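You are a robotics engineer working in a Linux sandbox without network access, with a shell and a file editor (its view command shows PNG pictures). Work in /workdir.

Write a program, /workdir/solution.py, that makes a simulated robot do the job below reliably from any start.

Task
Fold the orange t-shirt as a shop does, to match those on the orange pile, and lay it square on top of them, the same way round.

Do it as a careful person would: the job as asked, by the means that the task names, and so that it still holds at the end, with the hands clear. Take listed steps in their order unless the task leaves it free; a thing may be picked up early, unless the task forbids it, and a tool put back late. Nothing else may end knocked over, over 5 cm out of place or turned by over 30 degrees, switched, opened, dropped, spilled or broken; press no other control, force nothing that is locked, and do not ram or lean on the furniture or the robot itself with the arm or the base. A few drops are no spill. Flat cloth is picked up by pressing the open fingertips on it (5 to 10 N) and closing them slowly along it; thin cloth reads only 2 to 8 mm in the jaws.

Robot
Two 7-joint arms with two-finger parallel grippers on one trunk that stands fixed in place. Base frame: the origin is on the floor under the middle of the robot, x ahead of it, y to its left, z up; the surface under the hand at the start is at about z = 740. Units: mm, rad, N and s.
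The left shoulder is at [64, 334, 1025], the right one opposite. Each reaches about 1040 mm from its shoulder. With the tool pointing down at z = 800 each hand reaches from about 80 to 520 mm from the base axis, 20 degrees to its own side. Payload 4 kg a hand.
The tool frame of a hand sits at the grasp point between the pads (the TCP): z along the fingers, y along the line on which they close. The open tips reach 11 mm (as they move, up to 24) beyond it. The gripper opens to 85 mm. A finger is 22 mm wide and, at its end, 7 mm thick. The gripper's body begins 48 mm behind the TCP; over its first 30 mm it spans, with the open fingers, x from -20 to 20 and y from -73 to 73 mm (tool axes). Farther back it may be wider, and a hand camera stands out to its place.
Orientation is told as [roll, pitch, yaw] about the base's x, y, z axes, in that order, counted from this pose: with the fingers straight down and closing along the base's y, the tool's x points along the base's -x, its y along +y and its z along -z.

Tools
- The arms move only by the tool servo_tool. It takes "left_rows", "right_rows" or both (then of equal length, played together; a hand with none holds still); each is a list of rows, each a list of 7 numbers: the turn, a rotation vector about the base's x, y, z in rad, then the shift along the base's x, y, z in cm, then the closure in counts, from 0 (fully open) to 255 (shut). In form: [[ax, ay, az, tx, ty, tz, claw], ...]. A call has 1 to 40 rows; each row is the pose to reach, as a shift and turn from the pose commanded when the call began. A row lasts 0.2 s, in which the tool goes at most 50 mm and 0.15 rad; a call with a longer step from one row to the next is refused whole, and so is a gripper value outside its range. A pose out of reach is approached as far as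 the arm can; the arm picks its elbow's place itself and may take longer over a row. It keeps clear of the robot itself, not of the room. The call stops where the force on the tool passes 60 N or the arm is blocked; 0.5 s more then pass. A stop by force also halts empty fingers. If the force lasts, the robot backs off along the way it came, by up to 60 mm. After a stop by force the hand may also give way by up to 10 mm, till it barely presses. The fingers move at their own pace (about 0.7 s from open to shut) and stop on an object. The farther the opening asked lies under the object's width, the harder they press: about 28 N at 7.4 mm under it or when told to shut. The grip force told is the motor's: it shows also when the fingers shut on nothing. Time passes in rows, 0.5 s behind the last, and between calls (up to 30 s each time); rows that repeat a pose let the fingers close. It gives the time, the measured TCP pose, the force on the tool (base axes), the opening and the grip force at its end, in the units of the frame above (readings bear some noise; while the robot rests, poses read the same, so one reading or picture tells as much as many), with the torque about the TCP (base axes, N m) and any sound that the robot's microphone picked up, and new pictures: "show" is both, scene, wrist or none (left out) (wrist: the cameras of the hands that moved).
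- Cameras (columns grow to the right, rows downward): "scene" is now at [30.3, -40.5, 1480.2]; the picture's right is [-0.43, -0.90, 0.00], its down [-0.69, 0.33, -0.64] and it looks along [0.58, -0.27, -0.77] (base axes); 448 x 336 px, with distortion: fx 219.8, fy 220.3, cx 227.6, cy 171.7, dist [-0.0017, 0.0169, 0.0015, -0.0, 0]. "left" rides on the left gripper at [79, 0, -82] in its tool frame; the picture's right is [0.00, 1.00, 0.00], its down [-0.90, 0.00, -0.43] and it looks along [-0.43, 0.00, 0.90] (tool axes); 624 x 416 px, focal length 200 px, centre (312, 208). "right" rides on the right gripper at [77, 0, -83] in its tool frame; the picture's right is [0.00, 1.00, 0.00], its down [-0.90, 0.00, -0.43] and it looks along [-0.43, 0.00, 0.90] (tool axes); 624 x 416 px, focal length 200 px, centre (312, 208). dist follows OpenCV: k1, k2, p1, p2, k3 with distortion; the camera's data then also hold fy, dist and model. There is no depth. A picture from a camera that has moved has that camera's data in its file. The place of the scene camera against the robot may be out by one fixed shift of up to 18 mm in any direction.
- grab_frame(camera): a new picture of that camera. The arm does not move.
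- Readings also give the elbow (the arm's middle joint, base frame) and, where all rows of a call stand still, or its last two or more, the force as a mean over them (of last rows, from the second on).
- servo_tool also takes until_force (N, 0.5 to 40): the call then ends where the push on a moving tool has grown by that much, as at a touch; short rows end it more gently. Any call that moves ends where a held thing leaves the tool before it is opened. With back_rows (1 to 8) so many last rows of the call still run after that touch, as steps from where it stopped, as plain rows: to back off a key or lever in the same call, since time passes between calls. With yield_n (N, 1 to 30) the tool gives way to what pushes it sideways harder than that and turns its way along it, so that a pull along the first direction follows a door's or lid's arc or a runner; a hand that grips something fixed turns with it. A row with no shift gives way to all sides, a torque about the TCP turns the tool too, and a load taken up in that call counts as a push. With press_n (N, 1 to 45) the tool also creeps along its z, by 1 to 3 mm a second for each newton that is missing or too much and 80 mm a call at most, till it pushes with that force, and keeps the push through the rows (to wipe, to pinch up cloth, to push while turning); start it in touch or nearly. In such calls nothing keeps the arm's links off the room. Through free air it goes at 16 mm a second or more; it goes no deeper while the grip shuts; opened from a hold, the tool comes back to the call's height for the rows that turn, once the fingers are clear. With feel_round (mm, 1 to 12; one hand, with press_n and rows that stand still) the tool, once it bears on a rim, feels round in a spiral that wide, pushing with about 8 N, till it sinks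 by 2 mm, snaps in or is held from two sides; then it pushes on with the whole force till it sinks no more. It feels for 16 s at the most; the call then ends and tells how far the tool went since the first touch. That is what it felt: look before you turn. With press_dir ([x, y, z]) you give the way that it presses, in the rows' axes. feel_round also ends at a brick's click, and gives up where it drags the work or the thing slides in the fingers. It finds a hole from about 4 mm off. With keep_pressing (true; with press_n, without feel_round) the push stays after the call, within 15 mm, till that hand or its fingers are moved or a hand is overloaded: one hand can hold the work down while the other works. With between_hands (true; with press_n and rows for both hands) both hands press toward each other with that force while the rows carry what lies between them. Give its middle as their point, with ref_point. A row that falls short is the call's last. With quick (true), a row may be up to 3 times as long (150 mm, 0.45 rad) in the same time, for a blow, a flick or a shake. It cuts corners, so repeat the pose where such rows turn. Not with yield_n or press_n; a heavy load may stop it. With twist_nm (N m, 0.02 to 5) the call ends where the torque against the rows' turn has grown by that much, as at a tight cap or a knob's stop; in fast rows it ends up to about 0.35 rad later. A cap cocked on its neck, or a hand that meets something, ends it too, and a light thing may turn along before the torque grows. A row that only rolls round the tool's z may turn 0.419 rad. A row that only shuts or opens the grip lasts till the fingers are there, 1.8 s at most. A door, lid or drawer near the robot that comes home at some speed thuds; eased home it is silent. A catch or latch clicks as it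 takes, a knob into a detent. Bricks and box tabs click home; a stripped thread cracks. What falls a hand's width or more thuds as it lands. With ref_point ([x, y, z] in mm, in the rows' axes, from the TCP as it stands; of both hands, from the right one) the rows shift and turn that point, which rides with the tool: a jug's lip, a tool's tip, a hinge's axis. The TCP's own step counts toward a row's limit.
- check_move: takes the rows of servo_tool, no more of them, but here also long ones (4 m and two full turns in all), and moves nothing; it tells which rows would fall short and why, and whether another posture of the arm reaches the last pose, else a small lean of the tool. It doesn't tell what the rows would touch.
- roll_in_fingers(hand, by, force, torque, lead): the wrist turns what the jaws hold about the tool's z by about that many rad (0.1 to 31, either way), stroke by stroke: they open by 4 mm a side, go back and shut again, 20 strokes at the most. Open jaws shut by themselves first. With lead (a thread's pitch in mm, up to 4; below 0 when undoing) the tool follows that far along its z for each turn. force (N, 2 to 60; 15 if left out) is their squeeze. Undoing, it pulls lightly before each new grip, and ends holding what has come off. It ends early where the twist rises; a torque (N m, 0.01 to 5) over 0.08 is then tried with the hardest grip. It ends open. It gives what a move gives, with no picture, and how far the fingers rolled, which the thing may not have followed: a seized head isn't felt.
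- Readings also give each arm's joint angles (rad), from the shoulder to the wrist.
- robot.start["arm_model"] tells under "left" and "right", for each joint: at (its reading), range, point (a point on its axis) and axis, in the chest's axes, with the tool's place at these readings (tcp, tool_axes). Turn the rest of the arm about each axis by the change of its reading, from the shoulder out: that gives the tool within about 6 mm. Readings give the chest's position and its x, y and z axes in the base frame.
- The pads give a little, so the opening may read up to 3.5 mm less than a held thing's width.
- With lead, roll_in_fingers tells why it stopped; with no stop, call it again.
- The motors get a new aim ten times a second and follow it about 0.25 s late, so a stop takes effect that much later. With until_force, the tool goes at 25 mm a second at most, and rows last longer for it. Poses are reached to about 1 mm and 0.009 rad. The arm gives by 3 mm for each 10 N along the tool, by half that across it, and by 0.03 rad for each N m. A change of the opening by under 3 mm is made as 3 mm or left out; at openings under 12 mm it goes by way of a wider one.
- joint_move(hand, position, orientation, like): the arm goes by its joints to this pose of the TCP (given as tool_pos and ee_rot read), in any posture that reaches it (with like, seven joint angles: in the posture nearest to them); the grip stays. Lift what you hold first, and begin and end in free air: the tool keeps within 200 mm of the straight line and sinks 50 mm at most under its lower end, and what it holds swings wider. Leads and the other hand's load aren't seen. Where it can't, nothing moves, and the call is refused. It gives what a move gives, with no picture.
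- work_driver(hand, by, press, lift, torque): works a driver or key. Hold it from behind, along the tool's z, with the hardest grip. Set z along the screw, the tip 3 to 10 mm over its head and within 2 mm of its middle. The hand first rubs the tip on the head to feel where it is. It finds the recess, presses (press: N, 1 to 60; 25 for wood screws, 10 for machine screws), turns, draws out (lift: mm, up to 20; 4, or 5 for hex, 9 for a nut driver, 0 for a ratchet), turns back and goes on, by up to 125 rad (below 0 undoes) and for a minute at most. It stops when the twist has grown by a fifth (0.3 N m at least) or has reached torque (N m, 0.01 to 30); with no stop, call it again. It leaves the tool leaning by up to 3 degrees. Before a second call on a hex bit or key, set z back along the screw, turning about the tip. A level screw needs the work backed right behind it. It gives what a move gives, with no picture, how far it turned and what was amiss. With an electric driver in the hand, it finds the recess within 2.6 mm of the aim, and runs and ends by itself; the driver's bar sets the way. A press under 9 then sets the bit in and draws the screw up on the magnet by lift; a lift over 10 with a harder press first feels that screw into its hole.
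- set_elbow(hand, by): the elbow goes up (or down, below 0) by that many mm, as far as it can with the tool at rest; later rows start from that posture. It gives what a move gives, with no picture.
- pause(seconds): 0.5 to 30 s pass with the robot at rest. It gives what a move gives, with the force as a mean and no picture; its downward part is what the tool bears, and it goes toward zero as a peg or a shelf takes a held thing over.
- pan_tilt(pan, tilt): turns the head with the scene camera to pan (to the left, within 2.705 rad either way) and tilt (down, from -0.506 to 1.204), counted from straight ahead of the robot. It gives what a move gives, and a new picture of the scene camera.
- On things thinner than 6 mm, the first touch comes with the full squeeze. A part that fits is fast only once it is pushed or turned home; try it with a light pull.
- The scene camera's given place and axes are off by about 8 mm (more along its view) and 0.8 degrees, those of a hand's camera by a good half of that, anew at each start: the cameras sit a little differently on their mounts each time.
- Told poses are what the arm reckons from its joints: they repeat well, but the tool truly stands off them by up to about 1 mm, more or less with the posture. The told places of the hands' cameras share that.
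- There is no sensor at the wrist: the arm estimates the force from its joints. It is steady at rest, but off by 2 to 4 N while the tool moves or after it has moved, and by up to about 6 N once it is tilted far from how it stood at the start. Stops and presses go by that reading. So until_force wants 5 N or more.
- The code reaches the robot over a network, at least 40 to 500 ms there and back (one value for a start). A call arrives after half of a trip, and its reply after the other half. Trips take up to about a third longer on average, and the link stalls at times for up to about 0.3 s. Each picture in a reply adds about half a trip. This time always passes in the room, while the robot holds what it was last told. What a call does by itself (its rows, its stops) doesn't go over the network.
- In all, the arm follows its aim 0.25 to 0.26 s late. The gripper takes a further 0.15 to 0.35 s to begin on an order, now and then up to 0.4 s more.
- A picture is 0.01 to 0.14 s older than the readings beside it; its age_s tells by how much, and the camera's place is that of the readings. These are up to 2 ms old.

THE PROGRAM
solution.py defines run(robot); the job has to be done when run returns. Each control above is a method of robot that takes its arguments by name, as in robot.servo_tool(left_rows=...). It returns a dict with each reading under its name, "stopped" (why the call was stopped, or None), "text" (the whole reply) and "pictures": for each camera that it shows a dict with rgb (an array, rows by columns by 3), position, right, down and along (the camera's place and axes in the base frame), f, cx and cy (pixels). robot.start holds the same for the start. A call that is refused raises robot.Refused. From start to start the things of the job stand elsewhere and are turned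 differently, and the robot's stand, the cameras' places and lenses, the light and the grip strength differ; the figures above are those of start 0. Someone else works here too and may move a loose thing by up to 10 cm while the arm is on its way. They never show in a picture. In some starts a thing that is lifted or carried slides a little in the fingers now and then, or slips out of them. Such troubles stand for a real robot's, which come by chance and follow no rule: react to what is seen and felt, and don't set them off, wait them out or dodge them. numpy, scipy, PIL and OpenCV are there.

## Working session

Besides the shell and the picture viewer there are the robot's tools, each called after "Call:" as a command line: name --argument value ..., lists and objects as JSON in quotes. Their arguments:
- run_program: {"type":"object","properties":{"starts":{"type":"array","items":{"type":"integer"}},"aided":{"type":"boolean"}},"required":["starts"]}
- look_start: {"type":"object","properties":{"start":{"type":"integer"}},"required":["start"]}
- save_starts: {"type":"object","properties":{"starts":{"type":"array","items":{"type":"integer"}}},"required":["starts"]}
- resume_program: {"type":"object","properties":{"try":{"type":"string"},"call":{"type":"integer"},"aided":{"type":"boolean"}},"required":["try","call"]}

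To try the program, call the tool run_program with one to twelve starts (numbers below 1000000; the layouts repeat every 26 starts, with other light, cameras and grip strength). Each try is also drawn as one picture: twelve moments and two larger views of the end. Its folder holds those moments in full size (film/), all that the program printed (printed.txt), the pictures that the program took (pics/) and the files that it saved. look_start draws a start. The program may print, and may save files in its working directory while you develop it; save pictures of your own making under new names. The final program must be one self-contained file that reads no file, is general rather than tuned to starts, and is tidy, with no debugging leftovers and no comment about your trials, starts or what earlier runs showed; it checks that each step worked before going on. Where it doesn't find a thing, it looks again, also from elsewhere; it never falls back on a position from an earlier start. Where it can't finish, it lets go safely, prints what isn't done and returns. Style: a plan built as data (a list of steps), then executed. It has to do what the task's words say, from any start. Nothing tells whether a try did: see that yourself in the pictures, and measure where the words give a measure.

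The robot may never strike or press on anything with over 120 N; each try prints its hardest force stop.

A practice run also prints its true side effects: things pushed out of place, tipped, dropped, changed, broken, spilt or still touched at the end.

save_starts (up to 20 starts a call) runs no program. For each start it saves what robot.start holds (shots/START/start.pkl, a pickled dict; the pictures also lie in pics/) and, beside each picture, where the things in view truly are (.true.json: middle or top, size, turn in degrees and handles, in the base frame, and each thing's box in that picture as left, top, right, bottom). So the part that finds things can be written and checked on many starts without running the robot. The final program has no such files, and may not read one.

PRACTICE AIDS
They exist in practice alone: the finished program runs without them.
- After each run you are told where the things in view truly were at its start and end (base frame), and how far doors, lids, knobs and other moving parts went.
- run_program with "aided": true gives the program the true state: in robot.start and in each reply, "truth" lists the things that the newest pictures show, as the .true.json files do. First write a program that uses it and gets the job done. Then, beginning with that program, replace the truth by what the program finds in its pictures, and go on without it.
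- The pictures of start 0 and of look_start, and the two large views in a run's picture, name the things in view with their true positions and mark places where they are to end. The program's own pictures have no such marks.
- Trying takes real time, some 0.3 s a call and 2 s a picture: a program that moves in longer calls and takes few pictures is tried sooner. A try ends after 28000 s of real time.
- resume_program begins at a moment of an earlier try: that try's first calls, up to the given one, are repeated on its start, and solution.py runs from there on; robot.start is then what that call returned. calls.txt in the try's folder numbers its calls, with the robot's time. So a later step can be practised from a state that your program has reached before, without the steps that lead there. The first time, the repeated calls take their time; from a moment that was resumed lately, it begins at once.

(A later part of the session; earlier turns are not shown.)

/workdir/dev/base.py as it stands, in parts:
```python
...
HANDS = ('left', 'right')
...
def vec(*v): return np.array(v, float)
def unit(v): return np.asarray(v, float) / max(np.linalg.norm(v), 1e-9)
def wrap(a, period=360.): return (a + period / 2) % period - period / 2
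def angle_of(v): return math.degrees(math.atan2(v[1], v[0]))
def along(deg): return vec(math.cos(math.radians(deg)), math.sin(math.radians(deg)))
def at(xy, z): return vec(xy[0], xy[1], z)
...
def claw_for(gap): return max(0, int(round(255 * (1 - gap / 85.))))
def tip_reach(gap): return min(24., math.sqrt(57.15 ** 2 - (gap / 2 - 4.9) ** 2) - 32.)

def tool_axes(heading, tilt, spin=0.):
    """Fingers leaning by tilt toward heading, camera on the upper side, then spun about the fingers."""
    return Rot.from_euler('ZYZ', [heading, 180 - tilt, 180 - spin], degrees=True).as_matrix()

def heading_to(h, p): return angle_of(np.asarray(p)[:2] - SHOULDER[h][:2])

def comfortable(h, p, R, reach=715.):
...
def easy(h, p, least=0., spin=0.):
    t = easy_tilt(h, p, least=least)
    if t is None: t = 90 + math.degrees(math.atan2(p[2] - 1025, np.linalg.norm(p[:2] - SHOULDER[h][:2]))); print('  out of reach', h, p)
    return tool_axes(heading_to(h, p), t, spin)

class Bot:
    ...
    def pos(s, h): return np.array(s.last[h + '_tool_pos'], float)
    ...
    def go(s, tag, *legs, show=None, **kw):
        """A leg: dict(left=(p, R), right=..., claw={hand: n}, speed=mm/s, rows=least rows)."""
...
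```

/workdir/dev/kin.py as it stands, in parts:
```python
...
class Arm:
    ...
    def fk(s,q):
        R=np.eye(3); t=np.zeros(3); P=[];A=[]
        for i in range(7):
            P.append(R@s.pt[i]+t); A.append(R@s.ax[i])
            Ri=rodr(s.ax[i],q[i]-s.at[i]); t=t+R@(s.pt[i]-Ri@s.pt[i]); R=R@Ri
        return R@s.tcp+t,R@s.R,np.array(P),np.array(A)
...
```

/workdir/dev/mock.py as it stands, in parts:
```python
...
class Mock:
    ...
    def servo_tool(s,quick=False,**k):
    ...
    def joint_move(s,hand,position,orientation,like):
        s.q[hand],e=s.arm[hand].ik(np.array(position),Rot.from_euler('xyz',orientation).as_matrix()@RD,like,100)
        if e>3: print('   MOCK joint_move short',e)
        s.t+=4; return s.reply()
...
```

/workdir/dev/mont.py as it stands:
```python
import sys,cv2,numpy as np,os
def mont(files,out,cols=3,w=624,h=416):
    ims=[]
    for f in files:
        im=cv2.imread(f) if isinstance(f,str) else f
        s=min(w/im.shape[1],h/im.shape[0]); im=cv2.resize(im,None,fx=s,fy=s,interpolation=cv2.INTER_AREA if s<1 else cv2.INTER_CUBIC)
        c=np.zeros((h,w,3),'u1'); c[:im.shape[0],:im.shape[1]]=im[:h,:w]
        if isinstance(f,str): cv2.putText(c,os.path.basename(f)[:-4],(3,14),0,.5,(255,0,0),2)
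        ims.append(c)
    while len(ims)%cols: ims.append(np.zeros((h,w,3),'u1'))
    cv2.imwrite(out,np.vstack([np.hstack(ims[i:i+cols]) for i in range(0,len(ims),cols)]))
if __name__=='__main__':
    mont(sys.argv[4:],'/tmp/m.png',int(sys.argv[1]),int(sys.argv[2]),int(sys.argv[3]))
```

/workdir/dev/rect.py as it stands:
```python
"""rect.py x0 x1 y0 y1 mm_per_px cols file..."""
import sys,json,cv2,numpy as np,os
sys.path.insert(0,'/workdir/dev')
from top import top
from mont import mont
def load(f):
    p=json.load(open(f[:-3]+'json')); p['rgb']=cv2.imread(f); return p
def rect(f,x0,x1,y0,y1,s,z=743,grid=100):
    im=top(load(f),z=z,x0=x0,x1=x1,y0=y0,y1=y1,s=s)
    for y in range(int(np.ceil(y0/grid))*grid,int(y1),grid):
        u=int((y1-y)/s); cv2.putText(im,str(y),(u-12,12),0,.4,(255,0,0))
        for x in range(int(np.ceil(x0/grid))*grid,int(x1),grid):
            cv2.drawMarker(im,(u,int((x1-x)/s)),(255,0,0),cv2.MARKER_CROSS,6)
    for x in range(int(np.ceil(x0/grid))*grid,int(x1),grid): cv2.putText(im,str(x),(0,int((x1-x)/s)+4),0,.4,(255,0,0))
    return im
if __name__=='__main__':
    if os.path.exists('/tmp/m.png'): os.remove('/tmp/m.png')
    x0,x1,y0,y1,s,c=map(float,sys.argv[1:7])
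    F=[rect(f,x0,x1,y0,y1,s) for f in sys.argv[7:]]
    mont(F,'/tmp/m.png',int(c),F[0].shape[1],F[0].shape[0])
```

View /tmp/m.png

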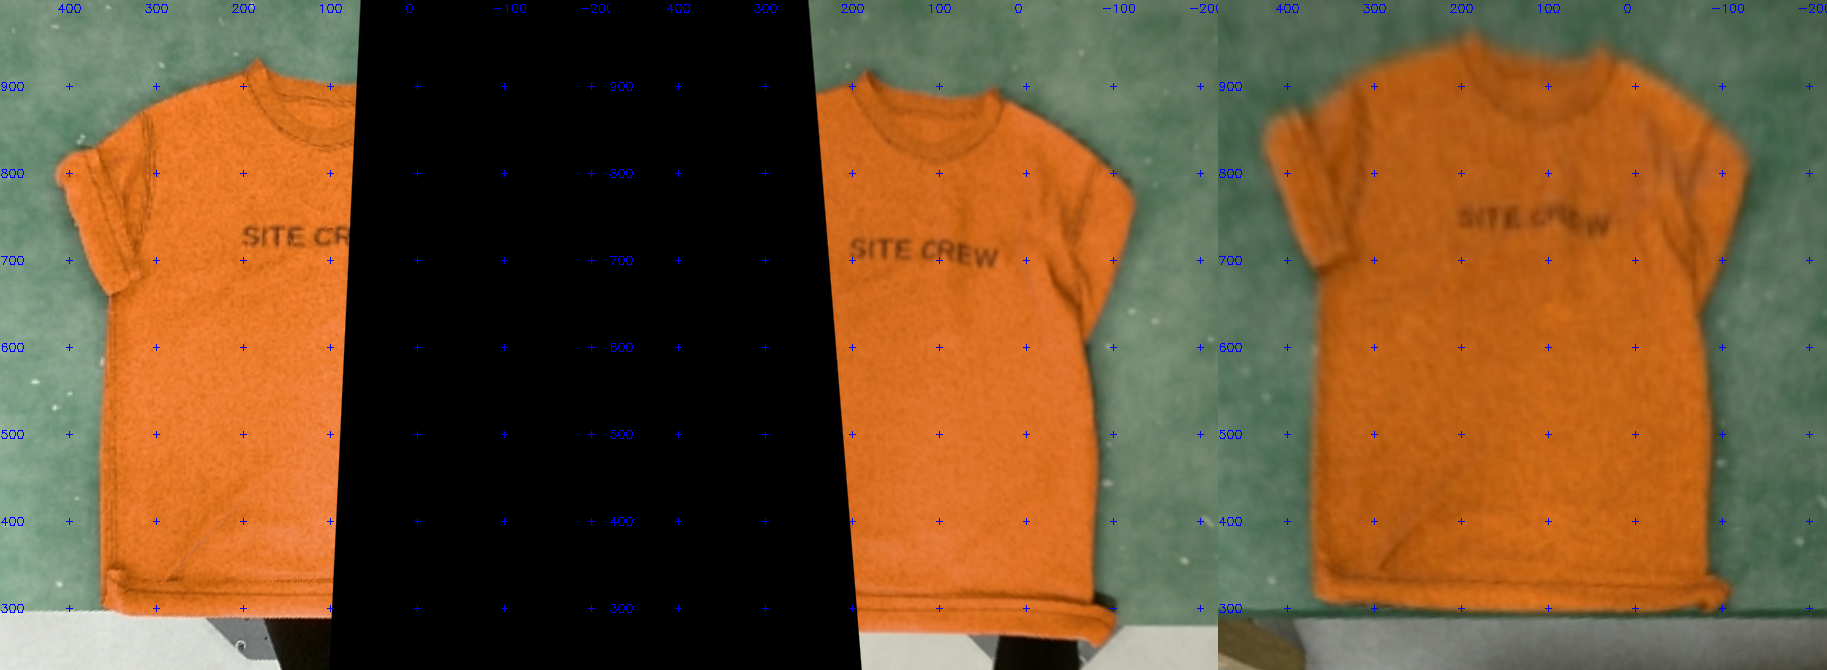

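```bash
cd /workdir; tail -4 runs/006_start21/calls.txt; cat > dev/prims.py <<'E'
TZ = 740.
L_, R_ = 'left', 'right'
def perp(v): return vec(-v[1], v[0])
def lean(R, toward, deg):
    """R with the fingers swung toward a horizontal direction."""
    return Rot.from_rotvec(math.radians(deg) * vec(toward[1], -toward[0], 0)).as_matrix() @ R

def upright(h, xy, close_deg):
    phi = heading_to(h, xy)
    return tool_axes(phi, 0, wrap(close_deg - (phi + 90), 180))

def relax(h, tip, R, ways=None):
    """The least lean of R with which the arm reaches; tip is the fingertip point."""
    ways = [along(heading_to(h, tip))] if ways is None else ways
    for t in range(0, 131, 2):
        for w in ways:
            for sg in (1, -1):
                Q = lean(R, w, sg * t)
                if comfortable(h, tip - 24 * Q[:, 2], Q): return Q
    print('  out of reach', h, tip.round()); return R

def tip_pose(tip, R, gap=0.): return tip - tip_reach(max(gap, 10)) * R[:, 2], R
def sag(R): return 11 * abs(R[2, 0]) + 3.5 * abs(R[2, 1])

def pinch(b, tg, gap=45., depth=2., lift=25, show=None, z0=TZ, look=None, over=70):
    """tg: hand -> (place where the fingers meet, direction from there to the finger that sweeps, share that it sweeps, R)"""
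    first = [{}, {'speed': 200}, {'speed': 40}]; rest = [{'ramp': True, 'rows': 4, 'claw': {h: 255 for h in tg}}, {'rows': 3}, {'speed': 150}]
    first[0]['claw'] = {h: claw_for(gap) for h in tg}; out = {}
    for h, (xy, d, share, R) in tg.items():
        c = xy + d * gap * (share - .5)
        R = upright(h, c, angle_of(d)) if R is None else R
        R = relax(h, at(c, z0 + 40), R, [perp(d)])
        z = z0 - depth + sag(R)
        for g, dz in zip(first, (over, 12, 0)): g[h] = tip_pose(at(c, z + dz), R, gap)
        rest[0][h] = tip_pose(at(xy, z), R); rest[2][h] = tip_pose(at(xy, z + lift), R); out[h] = R
    if look: b.go('down', *first, show=look); b.go('shut', *rest, show=show)
    else: b.go('pinch', *first, *rest, show=show)
    return out

def pair(x, z, yc, w, least=0, dx=0):
    pl = vec(x + dx, yc + w / 2, z); pr = vec(x - dx, yc - w / 2, z)
    return {L_: (pl, easy(L_, pl, least)), R_: (pr, easy(R_, pr, least))}

def view_leg(x, yc, w=460, z=1170):
    out = {}
    for h, sg in ((L_, 1), (R_, -1)):
        p = vec(x, yc + sg * w / 2, z)
        out[h] = (p, relax(h, p, tool_axes(-sg * 90, 15)))
    out['claw'] = {L_: 0, R_: 0}
    return out

def frame(b):
    T = b.truth; C = np.array(T['own_corners'])[:, :2]; n = np.array(T['neck'][:2])
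    hem = (C[0] + C[1]) / 2; u = unit(n - hem)
    print('   len %.0f hem %.0f span %.0f' % (np.linalg.norm(n - hem), np.linalg.norm(C[0] - C[1]), np.linalg.norm(C[2] - C[3])))
    return hem, n, u, C

def fold(b, start, end, Rs, R_end, high, zend=16, n=8, open_gap=30):
    legs = []
    for k in range(1, n + 1):
        a = math.pi * k / n; f = (1 - math.cos(a)) / 2; g = {'speed': 250}
        for h in start:
            r = np.linalg.norm(end[h] - start[h]) / 2
            tip = at(start[h] + f * (end[h] - start[h]), TZ + zend + high * r * math.sin(a))
            R = Rot.from_rotvec(k / n * Rot.from_matrix(R_end[h] @ Rs[h].T).as_rotvec()).as_matrix() @ Rs[h]
            g[h] = tip_pose(tip, relax(h, tip, R))
        legs.append(g)
    b.go('fold', *legs, show='both')
    g = legs[-1]
    b.go('free', {'claw': {h: claw_for(open_gap) for h in start}, 'rows': 3},
         {**{h: (g[h][0] + at(unit(end[h] - start[h]) * 25, 30), g[h][1]) for h in start}, 'speed': 100},
         {h: (g[h][0] + at(unit(end[h] - start[h]) * 30, 110), g[h][1]) for h in start})
E
cat > dev/e4.py <<'E'
def run(robot):
    b = Bot(robot); yc = 130
    X, Y = vec(1, 0), vec(0, 1)
    a, c = vec(770, -105), vec(305, -78)
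    d = along(heading_to(L_, a) + 90)
    pinch(b, {L_: (a, d, .5, None), R_: (c, -Y, .7, None)}, show='wrist', lift=60)
    span = np.linalg.norm(b.pos(L_) - b.pos(R_)); print('span', span)
    b.go('up', pair(560, 1050, 0, span * .7, 20, dx=span * .35), pair(700, 1360, yc, span, 50), {'rows': 2})
    pl, pr = b.pos(L_), b.pos(R_)
    b.go('stretch', {L_: (pl + vec(0, 80, 0), None), R_: (pr - vec(0, 80, 0), None), 'speed': 100}, until_force=5, show='both')
    span = np.linalg.norm(b.pos(L_) - b.pos(R_)) - 15; print('span', span)
    b.go('lay', pair(930, 1330, yc, span, 60, -30), pair(880, 1220, yc, span, 50, -30), pair(460, 830, yc, span, 15, -30), {**pair(360, 778, yc, span, 15, -30), 'speed': 200})
    b.go('open', {'claw': {L_: 160, R_: 160}, 'rows': 3}, {**pair(330, 810, yc, span + 10, 15, -30), 'speed': 100}, pair(330, 900, yc, span, 10, -30), view_leg(520, yc), show='both')
    hem, neck, u, C = frame(b)
    v = perp(u) * np.sign(perp(u)[0])
    for side in (-1, 1):
        out = v * side
        C = np.array(b.truth['own_corners'])[:, :2]
        H = C[:2][np.argmax(C[:2] @ out)]; S = C[2:][np.argmax(C[2:] @ out)]
        hh, hs = (L_, R_) if H[1] > S[1] else (R_, L_)
        if side < 0: tg = {hh: (H + 22 * u - 28 * out, out, 1., None), hs: (S - 25 * u - 32 * out, out, 1., None)}
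        else: tg = {hh: (H + 30 * u - 14 * out, -u, 1., None), hs: (S - 22 * u - 20 * out, u, 1., None)}
        Rs = pinch(b, tg, look='wrist', show='wrist')
        start = {h: t[0] for h, t in tg.items()}
        end = {h: p - 2 * ((p - hem) @ out - 147) * out for h, p in start.items()}
        Re = {h: lean(upright(h, start[h], angle_of(tg[h][1])), out, 25 if side < 0 else 50) for h in tg}
        fold(b, start, end, Rs, Re, .8)
        b.go('view', view_leg(520, yc), show='both')
    h = L_ if hem[1] > neck[1] else R_
    T = b.truth; neck = np.array(T['neck'][:2]); C = np.array(T['own_corners'])[:, :2]; hem = (C[0] + C[1]) / 2
    p = hem + 30 * u
    Rs = pinch(b, {h: (p, -u, 1., None)}, look='wrist', show='wrist')
    line = neck + 18 * u - 378 * u
    e = p + 2 * ((line - p) @ u) * u
    fold(b, {h: p}, {h: e}, Rs, {h: lean(Rs[h], -u, 35)}, .75, zend=26, n=10)
    b.go('view', view_leg(520, yc), show='both')
E
cat dev/base.py dev/prims.py dev/e4.py > solution.py; python3 dev/mock.py 21 2>&1 | grep -v 'MOCK\|  T ' | tail -3
```

```text
15 72.0 s servo_tool
16 75.4 s servo_tool
17 80.4 s servo_tool
18 85.3 s servo_tool
[   1| 60.7] fold     r [128, 10, 785] F[0, 0, 0] g4.0 
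[   1| 63.0] free     r [98, 8, 895] F[0, 0, 0] g30.0 
[   1| 65.2] view     l [513, 360, 1164] F[0, 0, 0] g85.0 r [519, -101, 1170] F[0, 0, 0] g85.0 
```

Call:
resume_program --try "006_start21" --call 18 --aided true

```text
start 21: the program ran to its end; ended at 149 s after 20 calls; force stops 0; side effects: none; picture: runs/007_start21/film.png
truly, at the start (base frame, mm): orange t-shirt middle [513.0, 13.0, 781.0], its own corners (two of the hem, then the upper outer ends) [[371.0, 23.0, 742.0], [509.0, 31.0, 741.0], [449.0, -82.0, 743.0], [427.0, 73.0, 741.0]], the middle of its top edge [652.0, 38.0, 749.0], 13% lying open; folded orange t-shirt middle [516.0, -412.0, 769.0], turned -89.0 degrees; folded orange t-shirt middle [522.0, -408.0, 749.0], turned -91.0 degrees
truly, at the end (base frame, mm): orange t-shirt middle [622.0, 307.0, 751.0], its own corners (two of the hem, then the upper outer ends) [[640.0, 329.0, 770.0], [700.0, 184.0, 767.0], [458.0, 402.0, 759.0], [830.0, 341.0, 741.0]], the middle of its top edge [594.0, 503.0, 742.0], 45% lying open
mm and 0.052 rad)']
[ 374|124.5] shut     l [782, 342, 859] F[1, -1, -1] g33.6 r [824, -140, 815] F[-2, 1, -2] g33.9 
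      T [[845, -151, 742], [516, -149, 763], [457, 402, 760], [830, 341, 741]] neck [593, 503, 742] open 0.81 top 783.0
   SHORT left 114 0.74 [-0.063, 1.066, -0.113, 0.721, -3.061, -1.203, -3.065] ['left hand out of reach, approached as far as the arm can: row 1 (row 1: joint 5, 7 at its end (1 is at the shoulder); short by 37.0 mm and 0.105 rad)']
   SHORT right 54 0.56 [-2.613, -1.405, -1.733, 0.637, -1.396, 1.3, 0.195] ['left hand out of reach, approached as far as the arm can: row 1 (row 1: joint 5, 7 at its end (1 is at the shoulder); short by 37.0 mm and 0.105 rad)']
[ 379|125.8] fold     l [782, 342, 858] F[0, -1, -1] g0.0 r [821, -132, 800] F[0, 1, -2] g0.0 
      T [[845, -151, 742], [516, -149, 763], [457, 402, 760], [830, 341, 741]] neck [593, 503, 742] open 0.81 top 783.0
   SHORT left 101 0.7 [-0.073, 1.011, -0.12, 0.859, -3.058, -1.079, -3.063] ['left hand out of reach, approached as far as the arm can: row 4 (row 4: joint 5, 7 at its end (1 is at the shoulder); short by 8.0 mm and 0.052 rad)']
   SHORT right 106 0.49 [-2.515, -1.388, -1.744, 0.86, -1.447, 1.194, 0.332] ['left hand out of reach, approached as far as the arm can: row 4 (row 4: joint 5, 7 at its end (1 is at the shoulder); short by 8.0 mm and 0.052 rad)']
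[ 384|127.9] free     l [777, 342, 855] F[0, 0, 0] g30.0 r [812, -131, 800] F[-1, 2, -1] g30.0 
[ 391|130.2] view     l [520, 360, 1169] F[1, 0, 0] g85.2 r [519, -100, 1170] F[-1, 1, -2] g85.2 
      T [[845, -151, 742], [516, -149, 763], [457, 402, 760], [830, 341, 741]] neck [593, 503, 742] open 0.81 top 783.0
[ 405|133.4] down     r [681, -142, 764] F[-3, 1, 6] g45.9 
      T [[845, -151, 742], [516, -149, 763], [457, 402, 760], [830, 341, 741]] neck [593, 503, 742] open 0.81 top 783.0
[ 438|136.1] shut     r [677, -120, 787] F[0, 2, -2] g3.6 
      T [[837, -152, 743], [520, -149, 760], [457, 402, 760], [830, 341, 741]] neck [593, 503, 742] open 0.8 top 783.0
[ 494|140.8] fold     r [613, 406, 780] F[-2, -2, -3] g3.6 
      T [[639, 331, 770], [699, 185, 768], [457, 402, 759], [830, 341, 741]] neck [593, 503, 742] open 0.45 top 804.0
[ 530|144.4] free     r [611, 435, 888] F[-1, 0, -4] g29.7 
[ 541|149.0] view     l [521, 360, 1170] F[1, -1, 0] g85.2 r [518, -100, 1170] F[-1, 1, -1] g85.2 
      T [[640, 329, 770], [700, 184, 767], [458, 402, 759], [830, 341, 741]] neck [594, 503, 742] open 0.45 top 803.0
```

```bash
cd /workdir; ls runs/007_start21/pics/*.png | xargs -n1 basename | paste -sd' '
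```

```text
031_left.png 031_right.png 031_scene.png 032_left.png 032_right.png 035_left.png 035_right.png 035_scene.png 037_left.png 037_right.png 037_scene.png 038_left.png 038_right.png 039_left.png 039_right.png 041_left.png 041_right.png 041_scene.png 043_left.png 043_right.png 043_scene.png 044_left.png 044_right.png 045_left.png 045_right.png 046_left.png 046_right.png 046_scene.png 048_left.png 048_right.png 048_scene.png 049_right.png 050_right.png 051_right.png 051_scene.png 053_left.png 053_right.png 053_scene.png
```

```bash
cd /workdir; head -32 runs/007_start21/printed.txt | cut -c1-260; P=runs/007_start21/pics; python3 dev/mont.py 4 468 312 $P/035_scene.png $P/037_right.png $P/038_left.png $P/038_right.png $P/039_left.png $P/039_right.png $P/041_scene.png $P/043_right.png $P/049_right.png $P/050_right.png $P/051_scene.png $P/053_left.png
```

```text
[  42| 90.6] pinch    l [763, -101, 824] F[0, 1, 0] g4.5 r [305, -79, 822] F[-1, 2, 0] g5.1 
      T [[340, 344, 751], [302, -80, 806], [743, -70, 757], [809, 395, 760]] neck [887, 103, 742] open 0.79 top 827.0
span 458.44311533711567
[  85| 94.1] up       l [700, 358, 1360] F[2, 0, 0] g4.5 r [700, -100, 1359] F[-1, 0, -3] g5.1 
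   SHORT left 19 0.01 [-0.012, 0.312, 0.344, 0.827, -0.33, 1.173, 0.244] []
   SHORT right 20 0.01 [-2.463, -0.51, -1.85, 0.757, -1.033, 1.37, 0.492] []
[ 124| 97.5] stretch  l [701, 420, 1359] F[1, -3, -1] g3.9 r [700, -160, 1359] F[0, 2, -3] g5.7 STOP stopped in row 5 (right hand): the force on the tool changed by as much as was asked; the commanded pose now lies on the row's line, as far along as the tool g
      T [[682, -178, 922], [711, -157, 1346], [700, 408, 1270], [677, 330, 761]] neck [775, 452, 1097] open 0.09 top 1363.0
span 564.5008714402421
   SHORT left 97 1.2 [-0.508, 0.449, -0.358, 2.536, -0.518, -0.325, 0.545] ['left hand out of reach, approached as far as the arm can: row 17 (row 17: joint 4 at its end (1 is at the shoulder); short by 11.0 mm and 0.122 rad)']
   SHORT right 87 0.08 [-2.084, -0.77, -2.075, 2.084, -1.244, 0.752, 1.21] ['left hand out of reach, approached as far as the arm can: row 17 (row 17: joint 4 at its end (1 is at the shoulder); short by 11.0 mm and 0.122 rad)']
[ 174|102.0] lay      l [415, 412, 824] F[2, -3, 0] g3.6 r [467, -154, 818] F[1, 3, 0] g5.1 
   SHORT left 366 1.79 [-0.689, 0.499, -0.597, 2.529, -0.787, -0.4, 0.822] ['left hand out of reach, approached as far as the arm can: row 4 (row 4: joint 4 at its end (1 is at the shoulder); short by 8.0 mm and 0.087 rad)']
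   SHORT right 361 1.14 [-2.066, -0.759, -2.072, 2.108, -1.25, 0.74, 1.225] ['left hand out of reach, approached as far as the arm can: row 4 (row 4: joint 4 at its end (1 is at the shoulder); short by 8.0 mm and 0.087 rad)']
[ 201|104.3] open     l [415, 414, 824] F[2, -1, 0] g31.5 r [459, -154, 818] F[0, 2, -2] g31.2 
      T [[844, -151, 742], [487, -147, 749], [450, 400, 752], [834, 341, 741]] neck [609, 504, 742] open 0.87 top 767.0
   len 655 hem 357 span 389
[ 228|108.9] down     l [462, 375, 765] F[-1, -1, 11] g45.9 r [491, -124, 763] F[-1, 2, 6] g56.1 
      T [[844, -151, 742], [479, -143, 756], [451, 402, 748], [834, 341, 741]] neck [609, 504, 742] open 0.87 top 766.0
[ 269|111.7] shut     l [485, 377, 787] F[0, 0, -1] g4.5 r [513, -123, 786] F[-3, 3, -1] g4.5 
      T [[844, -152, 742], [514, -144, 771], [480, 402, 769], [834, 341, 741]] neck [611, 506, 742] open 0.81 top 790.0
[ 307|113.9] fold     l [471, 376, 778] F[1, -1, 2] g4.5 r [528, -122, 777] F[-1, 3, 1] g4.5 
      T [[845, -151, 742], [523, -143, 764], [458, 400, 763], [830, 341, 741]] neck [592, 502, 742] open 0.81 top 782.0
[ 342|116.5] free     l [441, 374, 888] F[1, 0, 1] g30.3 r [559, -119, 887] F[0, 3, 2] g30.3 
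[ 362|120.3] view     l [520, 359, 1170] F[-1, 0, 0] g84.9 r [520, -100, 1170] F[-2, 1, -3] g84.9 
      T [[845, -151, 742], [516, -149, 763], [457, 402, 760], [830, 341, 741]] neck [593, 503, 742] open 0.81 top 783.0
   SHORT left 109 0.18 [-0.065, 1.049, -0.113, 0.728, -3.063, -1.213, -3.054] ['left hand out of reach, approached as far as the arm can: row 8 (row 8: joint 5, 7 at its end (1 is at the shoulder); short by 45.0 mm and 0.175 rad)']
   SHORT right 68 0.01 [-2.69, -1.372, -1.723, 0.499, -1.372, 1.398, 0.129] ['left hand out of reach, approached as far as the arm can: row 8 (row 8: joint 5, 7 at its end (1 is at the shoulder); short by 45.0 mm and 0.175 rad)']
[ 370|123.1] down     l [779, 342, 867] F[0, 0, -1] g44.7 r [824, -145, 831] F[-2, 1, -1] g44.7 
      T [[845, -151, 742], [516, -149, 763], [457, 402, 760], [830, 341, 741]] neck [593, 503, 742] open 0.81 top 783.0
   SHORT left 79 0.18 [-0.065, 1.065, -0.115, 0.719, -3.061, -1.206, -3.056] ['left hand out of reach, approached as far as the arm can: row 1 (row 1: joint 5, 7 at its end (1 is at the shoulder); short by 20.0 mm and 0.052 rad)']
   SHORT right 31 0.01 [-2.679, -1.389, -1.733, 0.52, -1.382, 1.372, 0.136] ['left hand out of reach, approached as far as the arm can: row 1 (row 1: joint 5, 7 at its end (1 is at the shoulder); short by 20.0 mm and 0.052 rad)']
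```

View /tmp/m.png

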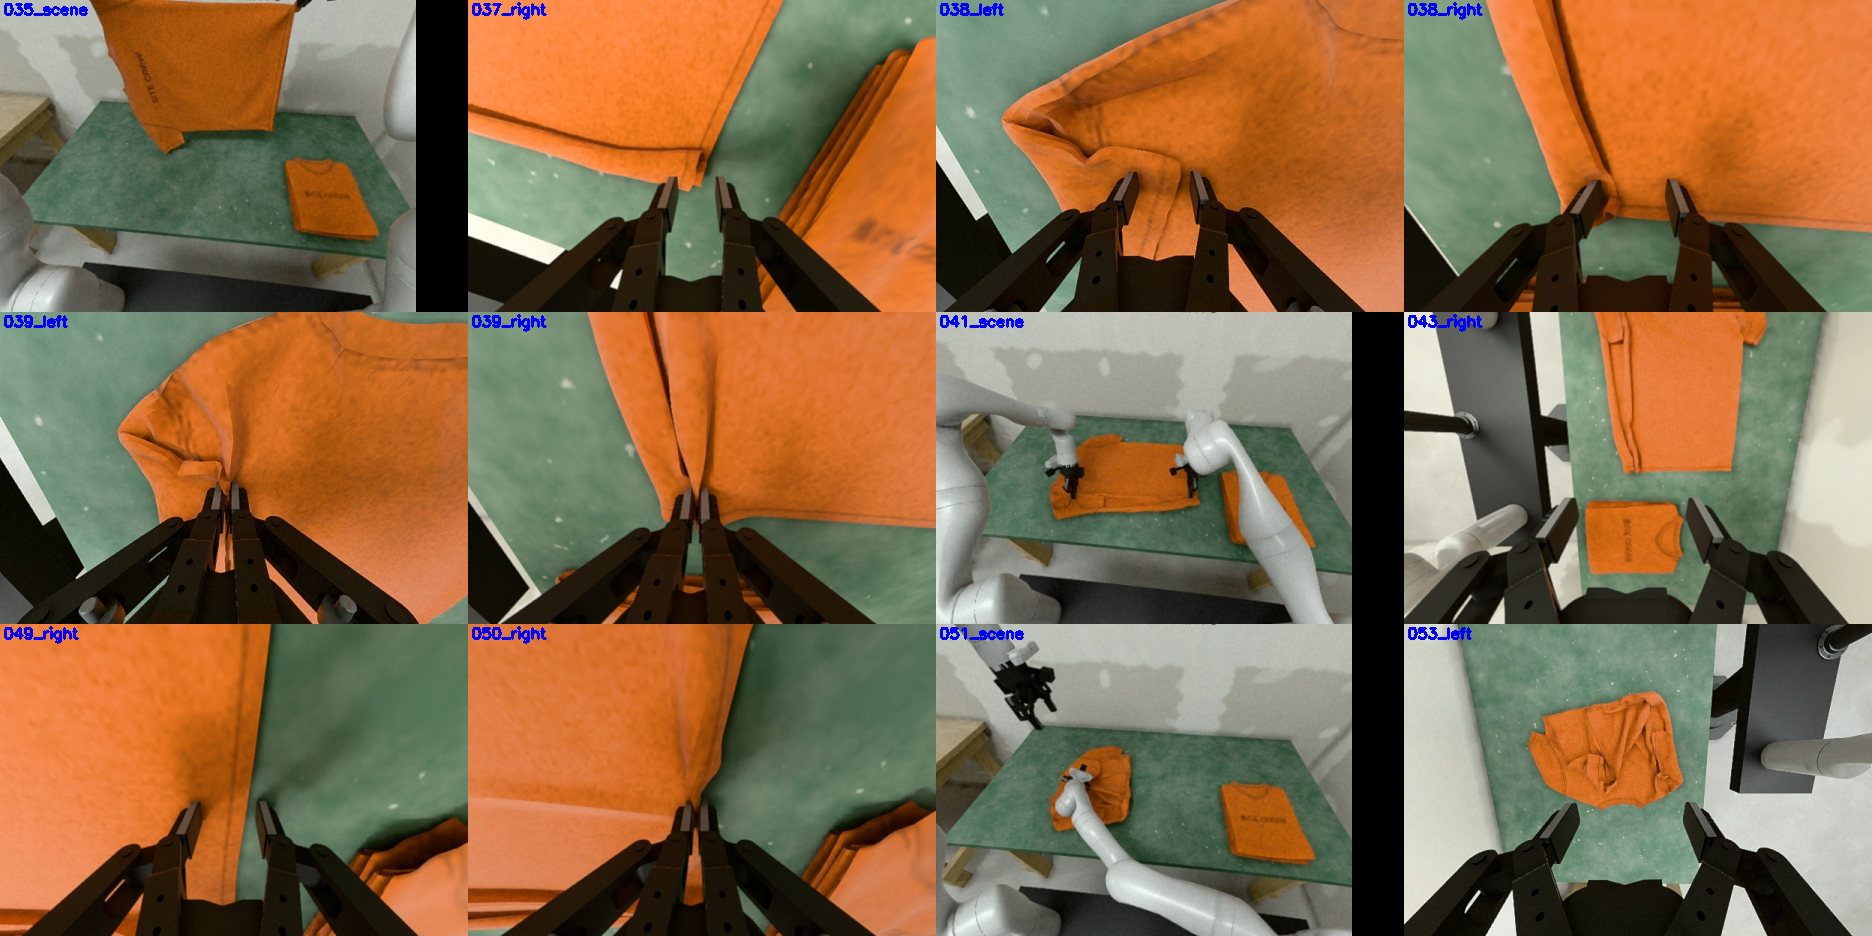

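```bash
cd /workdir; P=runs/007_start21/pics; python3 dev/rect.py 330 1000 -220 580 0.9 2 $P/048_left.png $P/048_right.png
```

```text
(no output)
```

View /tmp/m.png

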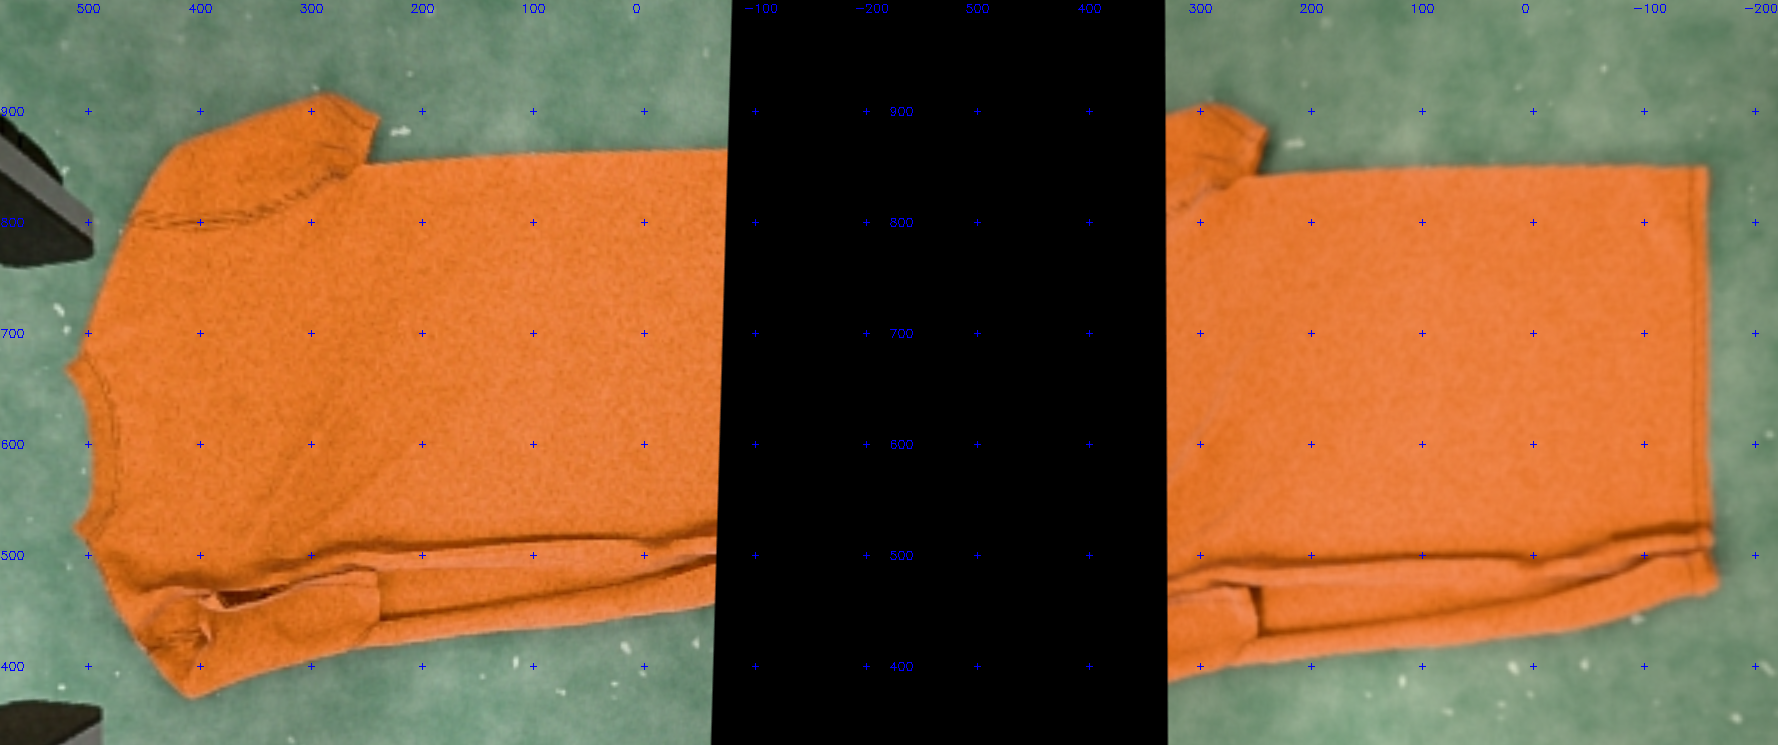

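```bash
mkdir -p /workdir/src; cd /workdir; cat > src/a_head.py <<'E'
"""Shakes out a crumpled t-shirt, folds it shop style and lays it on the pile of folded ones.

Lengths are in mm and angles in degrees, in the base frame, unless a name says otherwise.
"""
import math
from dataclasses import dataclass, replace

import cv2
import numpy as np
from scipy import ndimage, optimize
from scipy.spatial.transform import Rotation

LEFT, RIGHT = HANDS = ('left', 'right')
X, Y = np.eye(2)
UP = np.array([0., 0., 1.])
TABLE_Z = 740.


class Mishap(Exception):
    """A step did not do what it should; the hands let go and the job is taken up again."""


def vec(*values):
    return np.array(values, float)


def norm(v):
    return float(np.linalg.norm(v))


def unit(v):
    return np.asarray(v, float) / max(norm(v), 1e-9)


def perp(v):
    return vec(-v[1], v[0])


def wrap(angle, period=360.):
    return (angle + period / 2) % period - period / 2


def bearing(v):
    return math.degrees(math.atan2(v[1], v[0]))


def toward(angle):
    return vec(math.cos(math.radians(angle)), math.sin(math.radians(angle)))


def above(xy, height):
    """The point that high over the table."""
    return vec(xy[0], xy[1], TABLE_Z + height)


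E
cat > src/b_arms.py <<'E'
# ---------------------------------------------------------------- arms

SHOULDER = {LEFT: vec(60, 335, 1025), RIGHT: vec(60, -335, 1025)}
SIDE = {LEFT: 1., RIGHT: -1.}
UPPER_ARM, FOREARM, WRIST_TO_TCP = 420., 315., 309.
FINGERS_DOWN = np.diag([-1., 1., -1.])
ROW_SECONDS = 0.2
OPEN, SHUT = 85., 0.
LEANS = np.array([(a, b) for a in range(-120, 121, 8) for b in range(-120, 121, 8) if math.hypot(a, b) <= 120], float)


@dataclass
class Aim:
    """Where the fingertips go. Yaw is the camera's side; lean swings the fingers from straight down."""
    tip: np.ndarray = None
    yaw: float = None
    lean: np.ndarray = None
    firm: bool = False
    gap: float = None


def tip_reach(gap):
    """How far the fingertips stand beyond the TCP at that opening."""
    return min(24., math.sqrt(57.15 ** 2 - (gap / 2 - 4.9) ** 2) - 32.)


def tool_axes(yaw, lean):
    lean = np.radians(np.asarray(lean, float))
    swing = Rotation.from_rotvec(np.stack([lean[..., 1], -lean[..., 0], 0 * lean[..., 0]], -1))
    return swing.as_matrix() @ Rotation.from_euler('z', yaw + 180, degrees=True).as_matrix() @ FINGERS_DOWN


def heading(hand, point):
    return bearing(np.asarray(point)[:2] - SHOULDER[hand][:2])


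def nearest_yaw(hand, point, closing):
    """Of the two yaws that close the fingers along a line, the one with the camera away from the shoulder."""
    ahead = heading(hand, point)
    return ahead + wrap(bearing(closing) + 90 - ahead, 180)


def posture(hand, tip, axes):
    """Elbow-up joint angles (rad) for tool poses, with the wrist's distance and its level part from the shoulder."""
    wrist = tip - (WRIST_TO_TCP + 24) * axes[..., 2] - SHOULDER[hand]
    level = np.maximum(np.hypot(wrist[..., 0], wrist[..., 1]), 1e-6)
    span = np.linalg.norm(wrist, axis=-1)
    d = np.clip(span, 150, UPPER_ARM + FOREARM - 1)
    shoulder = np.arctan2(level, wrist[..., 2]) - np.arccos((UPPER_ARM ** 2 + d * d - FOREARM ** 2) / (2 * UPPER_ARM * d))
    elbow = np.arccos((d * d - UPPER_ARM ** 2 - FOREARM ** 2) / (2 * UPPER_ARM * FOREARM))
    turn = np.arctan2(wrist[..., 1], wrist[..., 0])
    forearm = Rotation.from_euler('ZY', np.stack([turn, shoulder + elbow], -1)).as_matrix()
    m = np.swapaxes(forearm, -1, -2) @ axes
    roll = np.arctan2(m[..., 1, 2], m[..., 0, 2])
    bend = np.arccos(np.clip(m[..., 2, 2], -1, 1))
    spin = np.arctan2(-m[..., 2, 1], m[..., 2, 0])
    s = SIDE[hand]
    return np.stack([-s * turn, shoulder, 0 * turn, elbow, s * roll, bend, s * spin], -1), span, level


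def strain(hand, tip, axes):
    """Zero for a pose that the arm takes with ease; about one where it nears a limit or the table."""
    joints, span, level = posture(hand, tip, axes)
    joints = np.degrees(joints)
    body = tip[2] - 75 * axes[..., 2, 2] - 65 * np.abs(axes[..., 2, 1]) - 22 * np.abs(axes[..., 2, 0])
    camera = tip[2] - 105 * axes[..., 2, 2] + 85 * axes[..., 2, 0] - 30 - 35 * np.abs(axes[..., 2, 1])
    over = [(span - 700) / 22, (300 - span) / 35, (190 - level) / 70, (joints[..., 5] - 103) / 9,
            (28 - joints[..., 5]) / 14, (np.abs(joints[..., 4]) - 85) / 35, (np.abs(joints[..., 6]) - 140) / 22,
            (TABLE_Z + 14 - np.minimum(body, camera)) / 8]
    return sum(np.maximum(o, 0) ** 2 for o in over)


def least_strain(hand, tip):
    return float(strain(hand, tip, tool_axes(heading(hand, tip), LEANS)).min())


def choose_leans(hand, aims):
    """Leans along a path that keep the arm at ease, stay near the wished ones and change smoothly."""
    options, back = [np.array([aims[0].lean])], []
    total = np.zeros(1)
    for last, aim in zip(aims, aims[1:]):
        leans = np.array([aim.lean]) if aim.firm else np.vstack([aim.lean, LEANS])
        own = 40 * strain(hand, aim.tip, tool_axes(aim.yaw, leans)) + np.sum((leans - aim.lean) ** 2, 1) / 40 ** 2
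        keep = np.argsort(own)[:250]
        leans, own = leans[keep], own[keep]
        change = np.sum((leans[:, None] - options[-1]) ** 2, -1) / (3 * (norm(aim.tip - last.tip) + 30))
        back.append(np.argmin(change + total, 1))
        total = own + np.min(change + total, 1)
        options.append(leans)
    pick = int(np.argmin(total))
    for k in range(len(aims) - 1, 0, -1):
        aims[k].lean = options[k][pick]
        pick = back[k - 1][pick]


def blend(a, b, share):
    return Aim(a.tip + share * (b.tip - a.tip), a.yaw + share * (b.yaw - a.yaw), a.lean + share * (b.lean - a.lean),
               a.firm and b.firm if share < 1 else b.firm, a.gap + share * (b.gap - a.gap))


class Arms:
    """Turns fingertip paths into servo rows and keeps track of what was commanded."""

    def __init__(self, robot):
        self.robot = robot
        self.reading = robot.start
        self.holding = set()
        self.aim = {}
        for hand in HANDS:
            self.adopt(hand, OPEN if self.gap(hand) > 80 else self.gap(hand))

    def gap(self, hand):
        return self.reading[hand + '_finger_gap']

    def tip(self, hand):
        return self.aim[hand].tip.copy()

    def adopt(self, hand, gap):
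        """Takes the measured pose as the commanded one."""
        axes = Rotation.from_euler('xyz', self.reading[hand + '_ee_rot']).as_matrix() @ FINGERS_DOWN
        tip = np.array(self.reading[hand + '_tool_pos']) + tip_reach(gap) * axes[:, 2]
        lean = unit(axes[:2, 2]) * math.degrees(math.acos(np.clip(-axes[2, 2], -1, 1)))
        yaw = bearing((tool_axes(0, lean).T @ axes)[:2, 0] * vec(1, -1))
        ahead = heading(hand, tip)
        self.aim[hand] = Aim(tip, ahead + wrap(yaw - ahead), lean, True, gap)

    @staticmethod
    def pose(aim):
        axes = tool_axes(aim.yaw, aim.lean)
        return aim.tip - tip_reach(aim.gap) * axes[:, 2], axes

    def miss(self, hand):
        position, axes = self.pose(self.aim[hand])
        reached = Rotation.from_euler('xyz', self.reading[hand + '_ee_rot']).as_matrix() @ FINGERS_DOWN
        return norm(position - self.reading[hand + '_tool_pos']) + 100 * Rotation.from_matrix(axes @ reached.T).magnitude()

    def swing_to(self, hand, aim):
        """Goes to a pose in free air by the joints, ending with the elbow up."""
        position, axes = self.pose(aim)
        self.reading = self.robot.joint_move(
            hand=hand, position=position.tolist(),
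            orientation=Rotation.from_matrix(axes @ FINGERS_DOWN).as_euler('xyz').tolist(),
            like=posture(hand, aim.tip, axes)[0].tolist())
        self.adopt(hand, self.aim[hand].gap)

    def twisted(self, hand):
        """Whether the arm has drifted far from its elbow-up posture."""
        aim = self.aim[hand]
        off = np.abs(posture(hand, aim.tip, self.pose(aim)[1])[0] - self.reading[hand + '_joint angles'])
        return bool(off.max() > 0.9)

    def plan(self, legs):
        """A leg maps hands to an Aim or a list of them, and may give a speed (mm/s) and a least number of rows."""
        hands = [hand for hand in HANDS if any(hand in leg for leg in legs)]
        paths = {hand: [self.aim[hand]] for hand in hands}
        ends = []
        for leg in legs:
            lists = {h: leg[h] if isinstance(leg[h], list) else [leg[h]] for h in hands if h in leg}
            for k in range(max([len(aims) for aims in lists.values()], default=1)):
                goals = {h: self.complete(h, paths[h][-1], lists[h][k] if h in lists else Aim()) for h in hands}
                starts = {h: paths[h][-1] for h in hands}
                parts = max(1, math.ceil(max(norm(goals[h].tip - starts[h].tip) for h in hands) / 100))
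                for h in hands:
                    paths[h] += [blend(starts[h], goals[h], (i + 1) / parts) for i in range(parts)]
            ends.append(len(paths[hands[0]]) - 1)
        for hand in hands:
            choose_leans(hand, paths[hand])
        rows = {hand: [] for hand in hands}
        for leg, first, last in zip(legs, [0] + ends, ends):
            speed = leg.get('speed', 420.)
            clock = np.cumsum([0.] + [max(self.seconds(paths[h][i], paths[h][i + 1], speed) for h in hands)
                                      for i in range(first, last)])
            count = max(leg.get('rows', 1), math.ceil(clock[-1] / ROW_SECONDS - 0.01))
            for place in np.interp(np.linspace(0, clock[-1], count + 1)[1:], clock, np.arange(first, last + 1)):
                i = min(int(place), last - 1)
                for hand in hands:
                    row = blend(paths[hand][i], paths[hand][i + 1], place - i)
                    rows[hand].append(row if leg.get('ramp') else replace(row, gap=paths[hand][last].gap))
        return rows

    @staticmethod
    def complete(hand, last, aim):
        """Fills in what an Aim leaves open."""
        if aim.tip is None:
            return replace(last, firm=True, gap=last.gap if aim.gap is None else aim.gap)
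        ahead = heading(hand, aim.tip)
        return Aim(np.array(aim.tip, float), last.yaw if aim.yaw is None else ahead + wrap(aim.yaw - ahead),
                   np.zeros(2) if aim.lean is None else np.array(aim.lean, float), aim.firm,
                   last.gap if aim.gap is None else aim.gap)

    def seconds(self, a, b, speed):
        (p, r), (q, s) = self.pose(a), self.pose(replace(b, gap=a.gap))
        return max(norm(b.tip - a.tip) / speed, norm(q - p) / 600, Rotation.from_matrix(s @ r.T).magnitude() / 1.1, 1e-4)

    def move(self, *legs, **options):
        """Plays the legs. Raises Mishap where a hand falls short, is stopped or loses the cloth."""
        rows = self.plan(legs)
        count = len(next(iter(rows.values())))
        for first in range(0, count, 40):
            call = dict(options) if first + 40 >= count else {k: v for k, v in options.items() if k != 'show'}
            for hand in rows:
                aims = rows[hand][first:first + 40]
                poses = [self.pose(aim) for aim in [self.aim[hand]] + aims]
                call[hand + '_rows'] = [
                    [*Rotation.from_matrix(r @ poses[0][1].T).as_rotvec().tolist(), *((p - poses[0][0]) / 10).tolist(),
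                     int(np.clip(round(255 * (1 - aim.gap / OPEN)), 0, 255))] for (p, r), aim in zip(poses[1:], aims)]
                if any(norm(q - p) > 49 or Rotation.from_matrix(s @ r.T).magnitude() > 0.147
                       for (p, r), (q, s) in zip(poses, poses[1:])):
                    call['quick'] = True
                self.aim[hand] = replace(aims[-1], firm=True)
            self.reading = self.robot.servo_tool(**call)
            self.review(rows, 'until_force' in options)
        return self.reading

    def review(self, hands, may_stop):
        stopped = self.reading['stopped']
        short = [hand for hand in hands if self.miss(hand) > 22]
        for hand in hands:
            if stopped or self.miss(hand) > 14:
                self.adopt(hand, self.aim[hand].gap)
        lost = [hand for hand in self.holding if self.aim[hand].gap == SHUT and self.gap(hand) < 1.]
        if lost:
            raise Mishap(f'the {lost[0]} hand has no cloth in it')
        if not may_stop and short:
            raise Mishap(stopped or f'the {short[0]} hand fell short of its place')


E
cat > dev/dbg.py <<'E'
# ---- development logging
import time as _time
_T0 = _time.time(); _TRUTH = {}
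def _note(r):
    for t in r.get('truth', []) or []:
        if 'neck' in t: _TRUTH['shirt'] = t
def _tr():
    t = _TRUTH.get('shirt')
    if t: print('      T', np.array(t['own_corners']).astype(int).tolist(), 'neck', np.array(t['neck']).astype(int).tolist(), 'open', t['lies_open'], 'top', t['top_z'])
_review = Arms.review
def _dbg_review(self, hands, may_stop):
    import sys
    l = self.reading; f = sys._getframe(2); name = f.f_code.co_name
    print('[%4.0f|%5.1f] %-10s' % (_time.time() - _T0, l['time'], name[:10]), *['%s%s F%s g%.1f' % (h[0], np.round(l[h + '_tool_pos']).astype(int).tolist(), np.round(l[h + '_force']).astype(int).tolist(), self.gap(h)) for h in hands], ('STOP ' + str(l['stopped'])[:70]) if l['stopped'] else '', sorted(l.get('pictures') or []) and 'pic' or '')
    for h in hands:
        if self.miss(h) > 12 and not may_stop: print('   SHORT', h, round(self.miss(h)), l[h + '_joint angles'], [x[:200] for x in l['text'].split('\n') if 'short' in x])
    if l.get('pictures'): _note(l); _tr()
    return _review(self, hands, may_stop)
Arms.review = _dbg_review
E
cat > dev/chk.py <<'E'
import sys; sys.path.insert(0,'/workdir/dev')
exec(open('/workdir/src/a_head.py').read()+open('/workdir/src/b_arms.py').read())
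from kin import Arm
rng=np.random.default_rng(0)
for h in HANDS:
    a=Arm(h)
    for i in range(4):
        tip=vec(rng.uniform(400,700),rng.uniform(-100,100)+335*SIDE[h],rng.uniform(760,1000)); ax=tool_axes(rng.uniform(-100,100),rng.uniform(-30,30,2))
        q=posture(h,tip,ax)[0]; p,R,_,_=a.fk(q); print(h,q.round(2),(p+24*R[:,2]-tip).round(),Rotation.from_matrix(R@ax.T).magnitude().round(3))
print(tool_axes(0,(30,0)).round(2), tool_axes(30,(0,0)).round(2))
import pickle
class R_: start=pickle.load(open('/workdir/shots/0/start.pkl','rb'))
A=Arms(R_); print(A.aim, A.miss('left'),A.miss('right'))
R_.start['left_ee_rot']=[.3,-.5,1.]; A=Arms(R_); print(A.miss('left'))
E
python3 dev/chk.py
```

```text
Traceback (most recent call last):
  File "/workdir/dev/chk.py", line 9, in <module>
    q=posture(h,tip,ax)[0]; p,R,_,_=a.fk(q); print(h,q.round(2),(p+24*R[:,2]-tip).round(),Rotation.from_matrix(R@ax.T).magnitude().round(3))
                                                                                          ^^^^^^^^^^^^^^^^^^^^^^^^^^^^^^^^^^^^^^^^^^^^^^
AttributeError: 'float' object has no attribute 'round'
```

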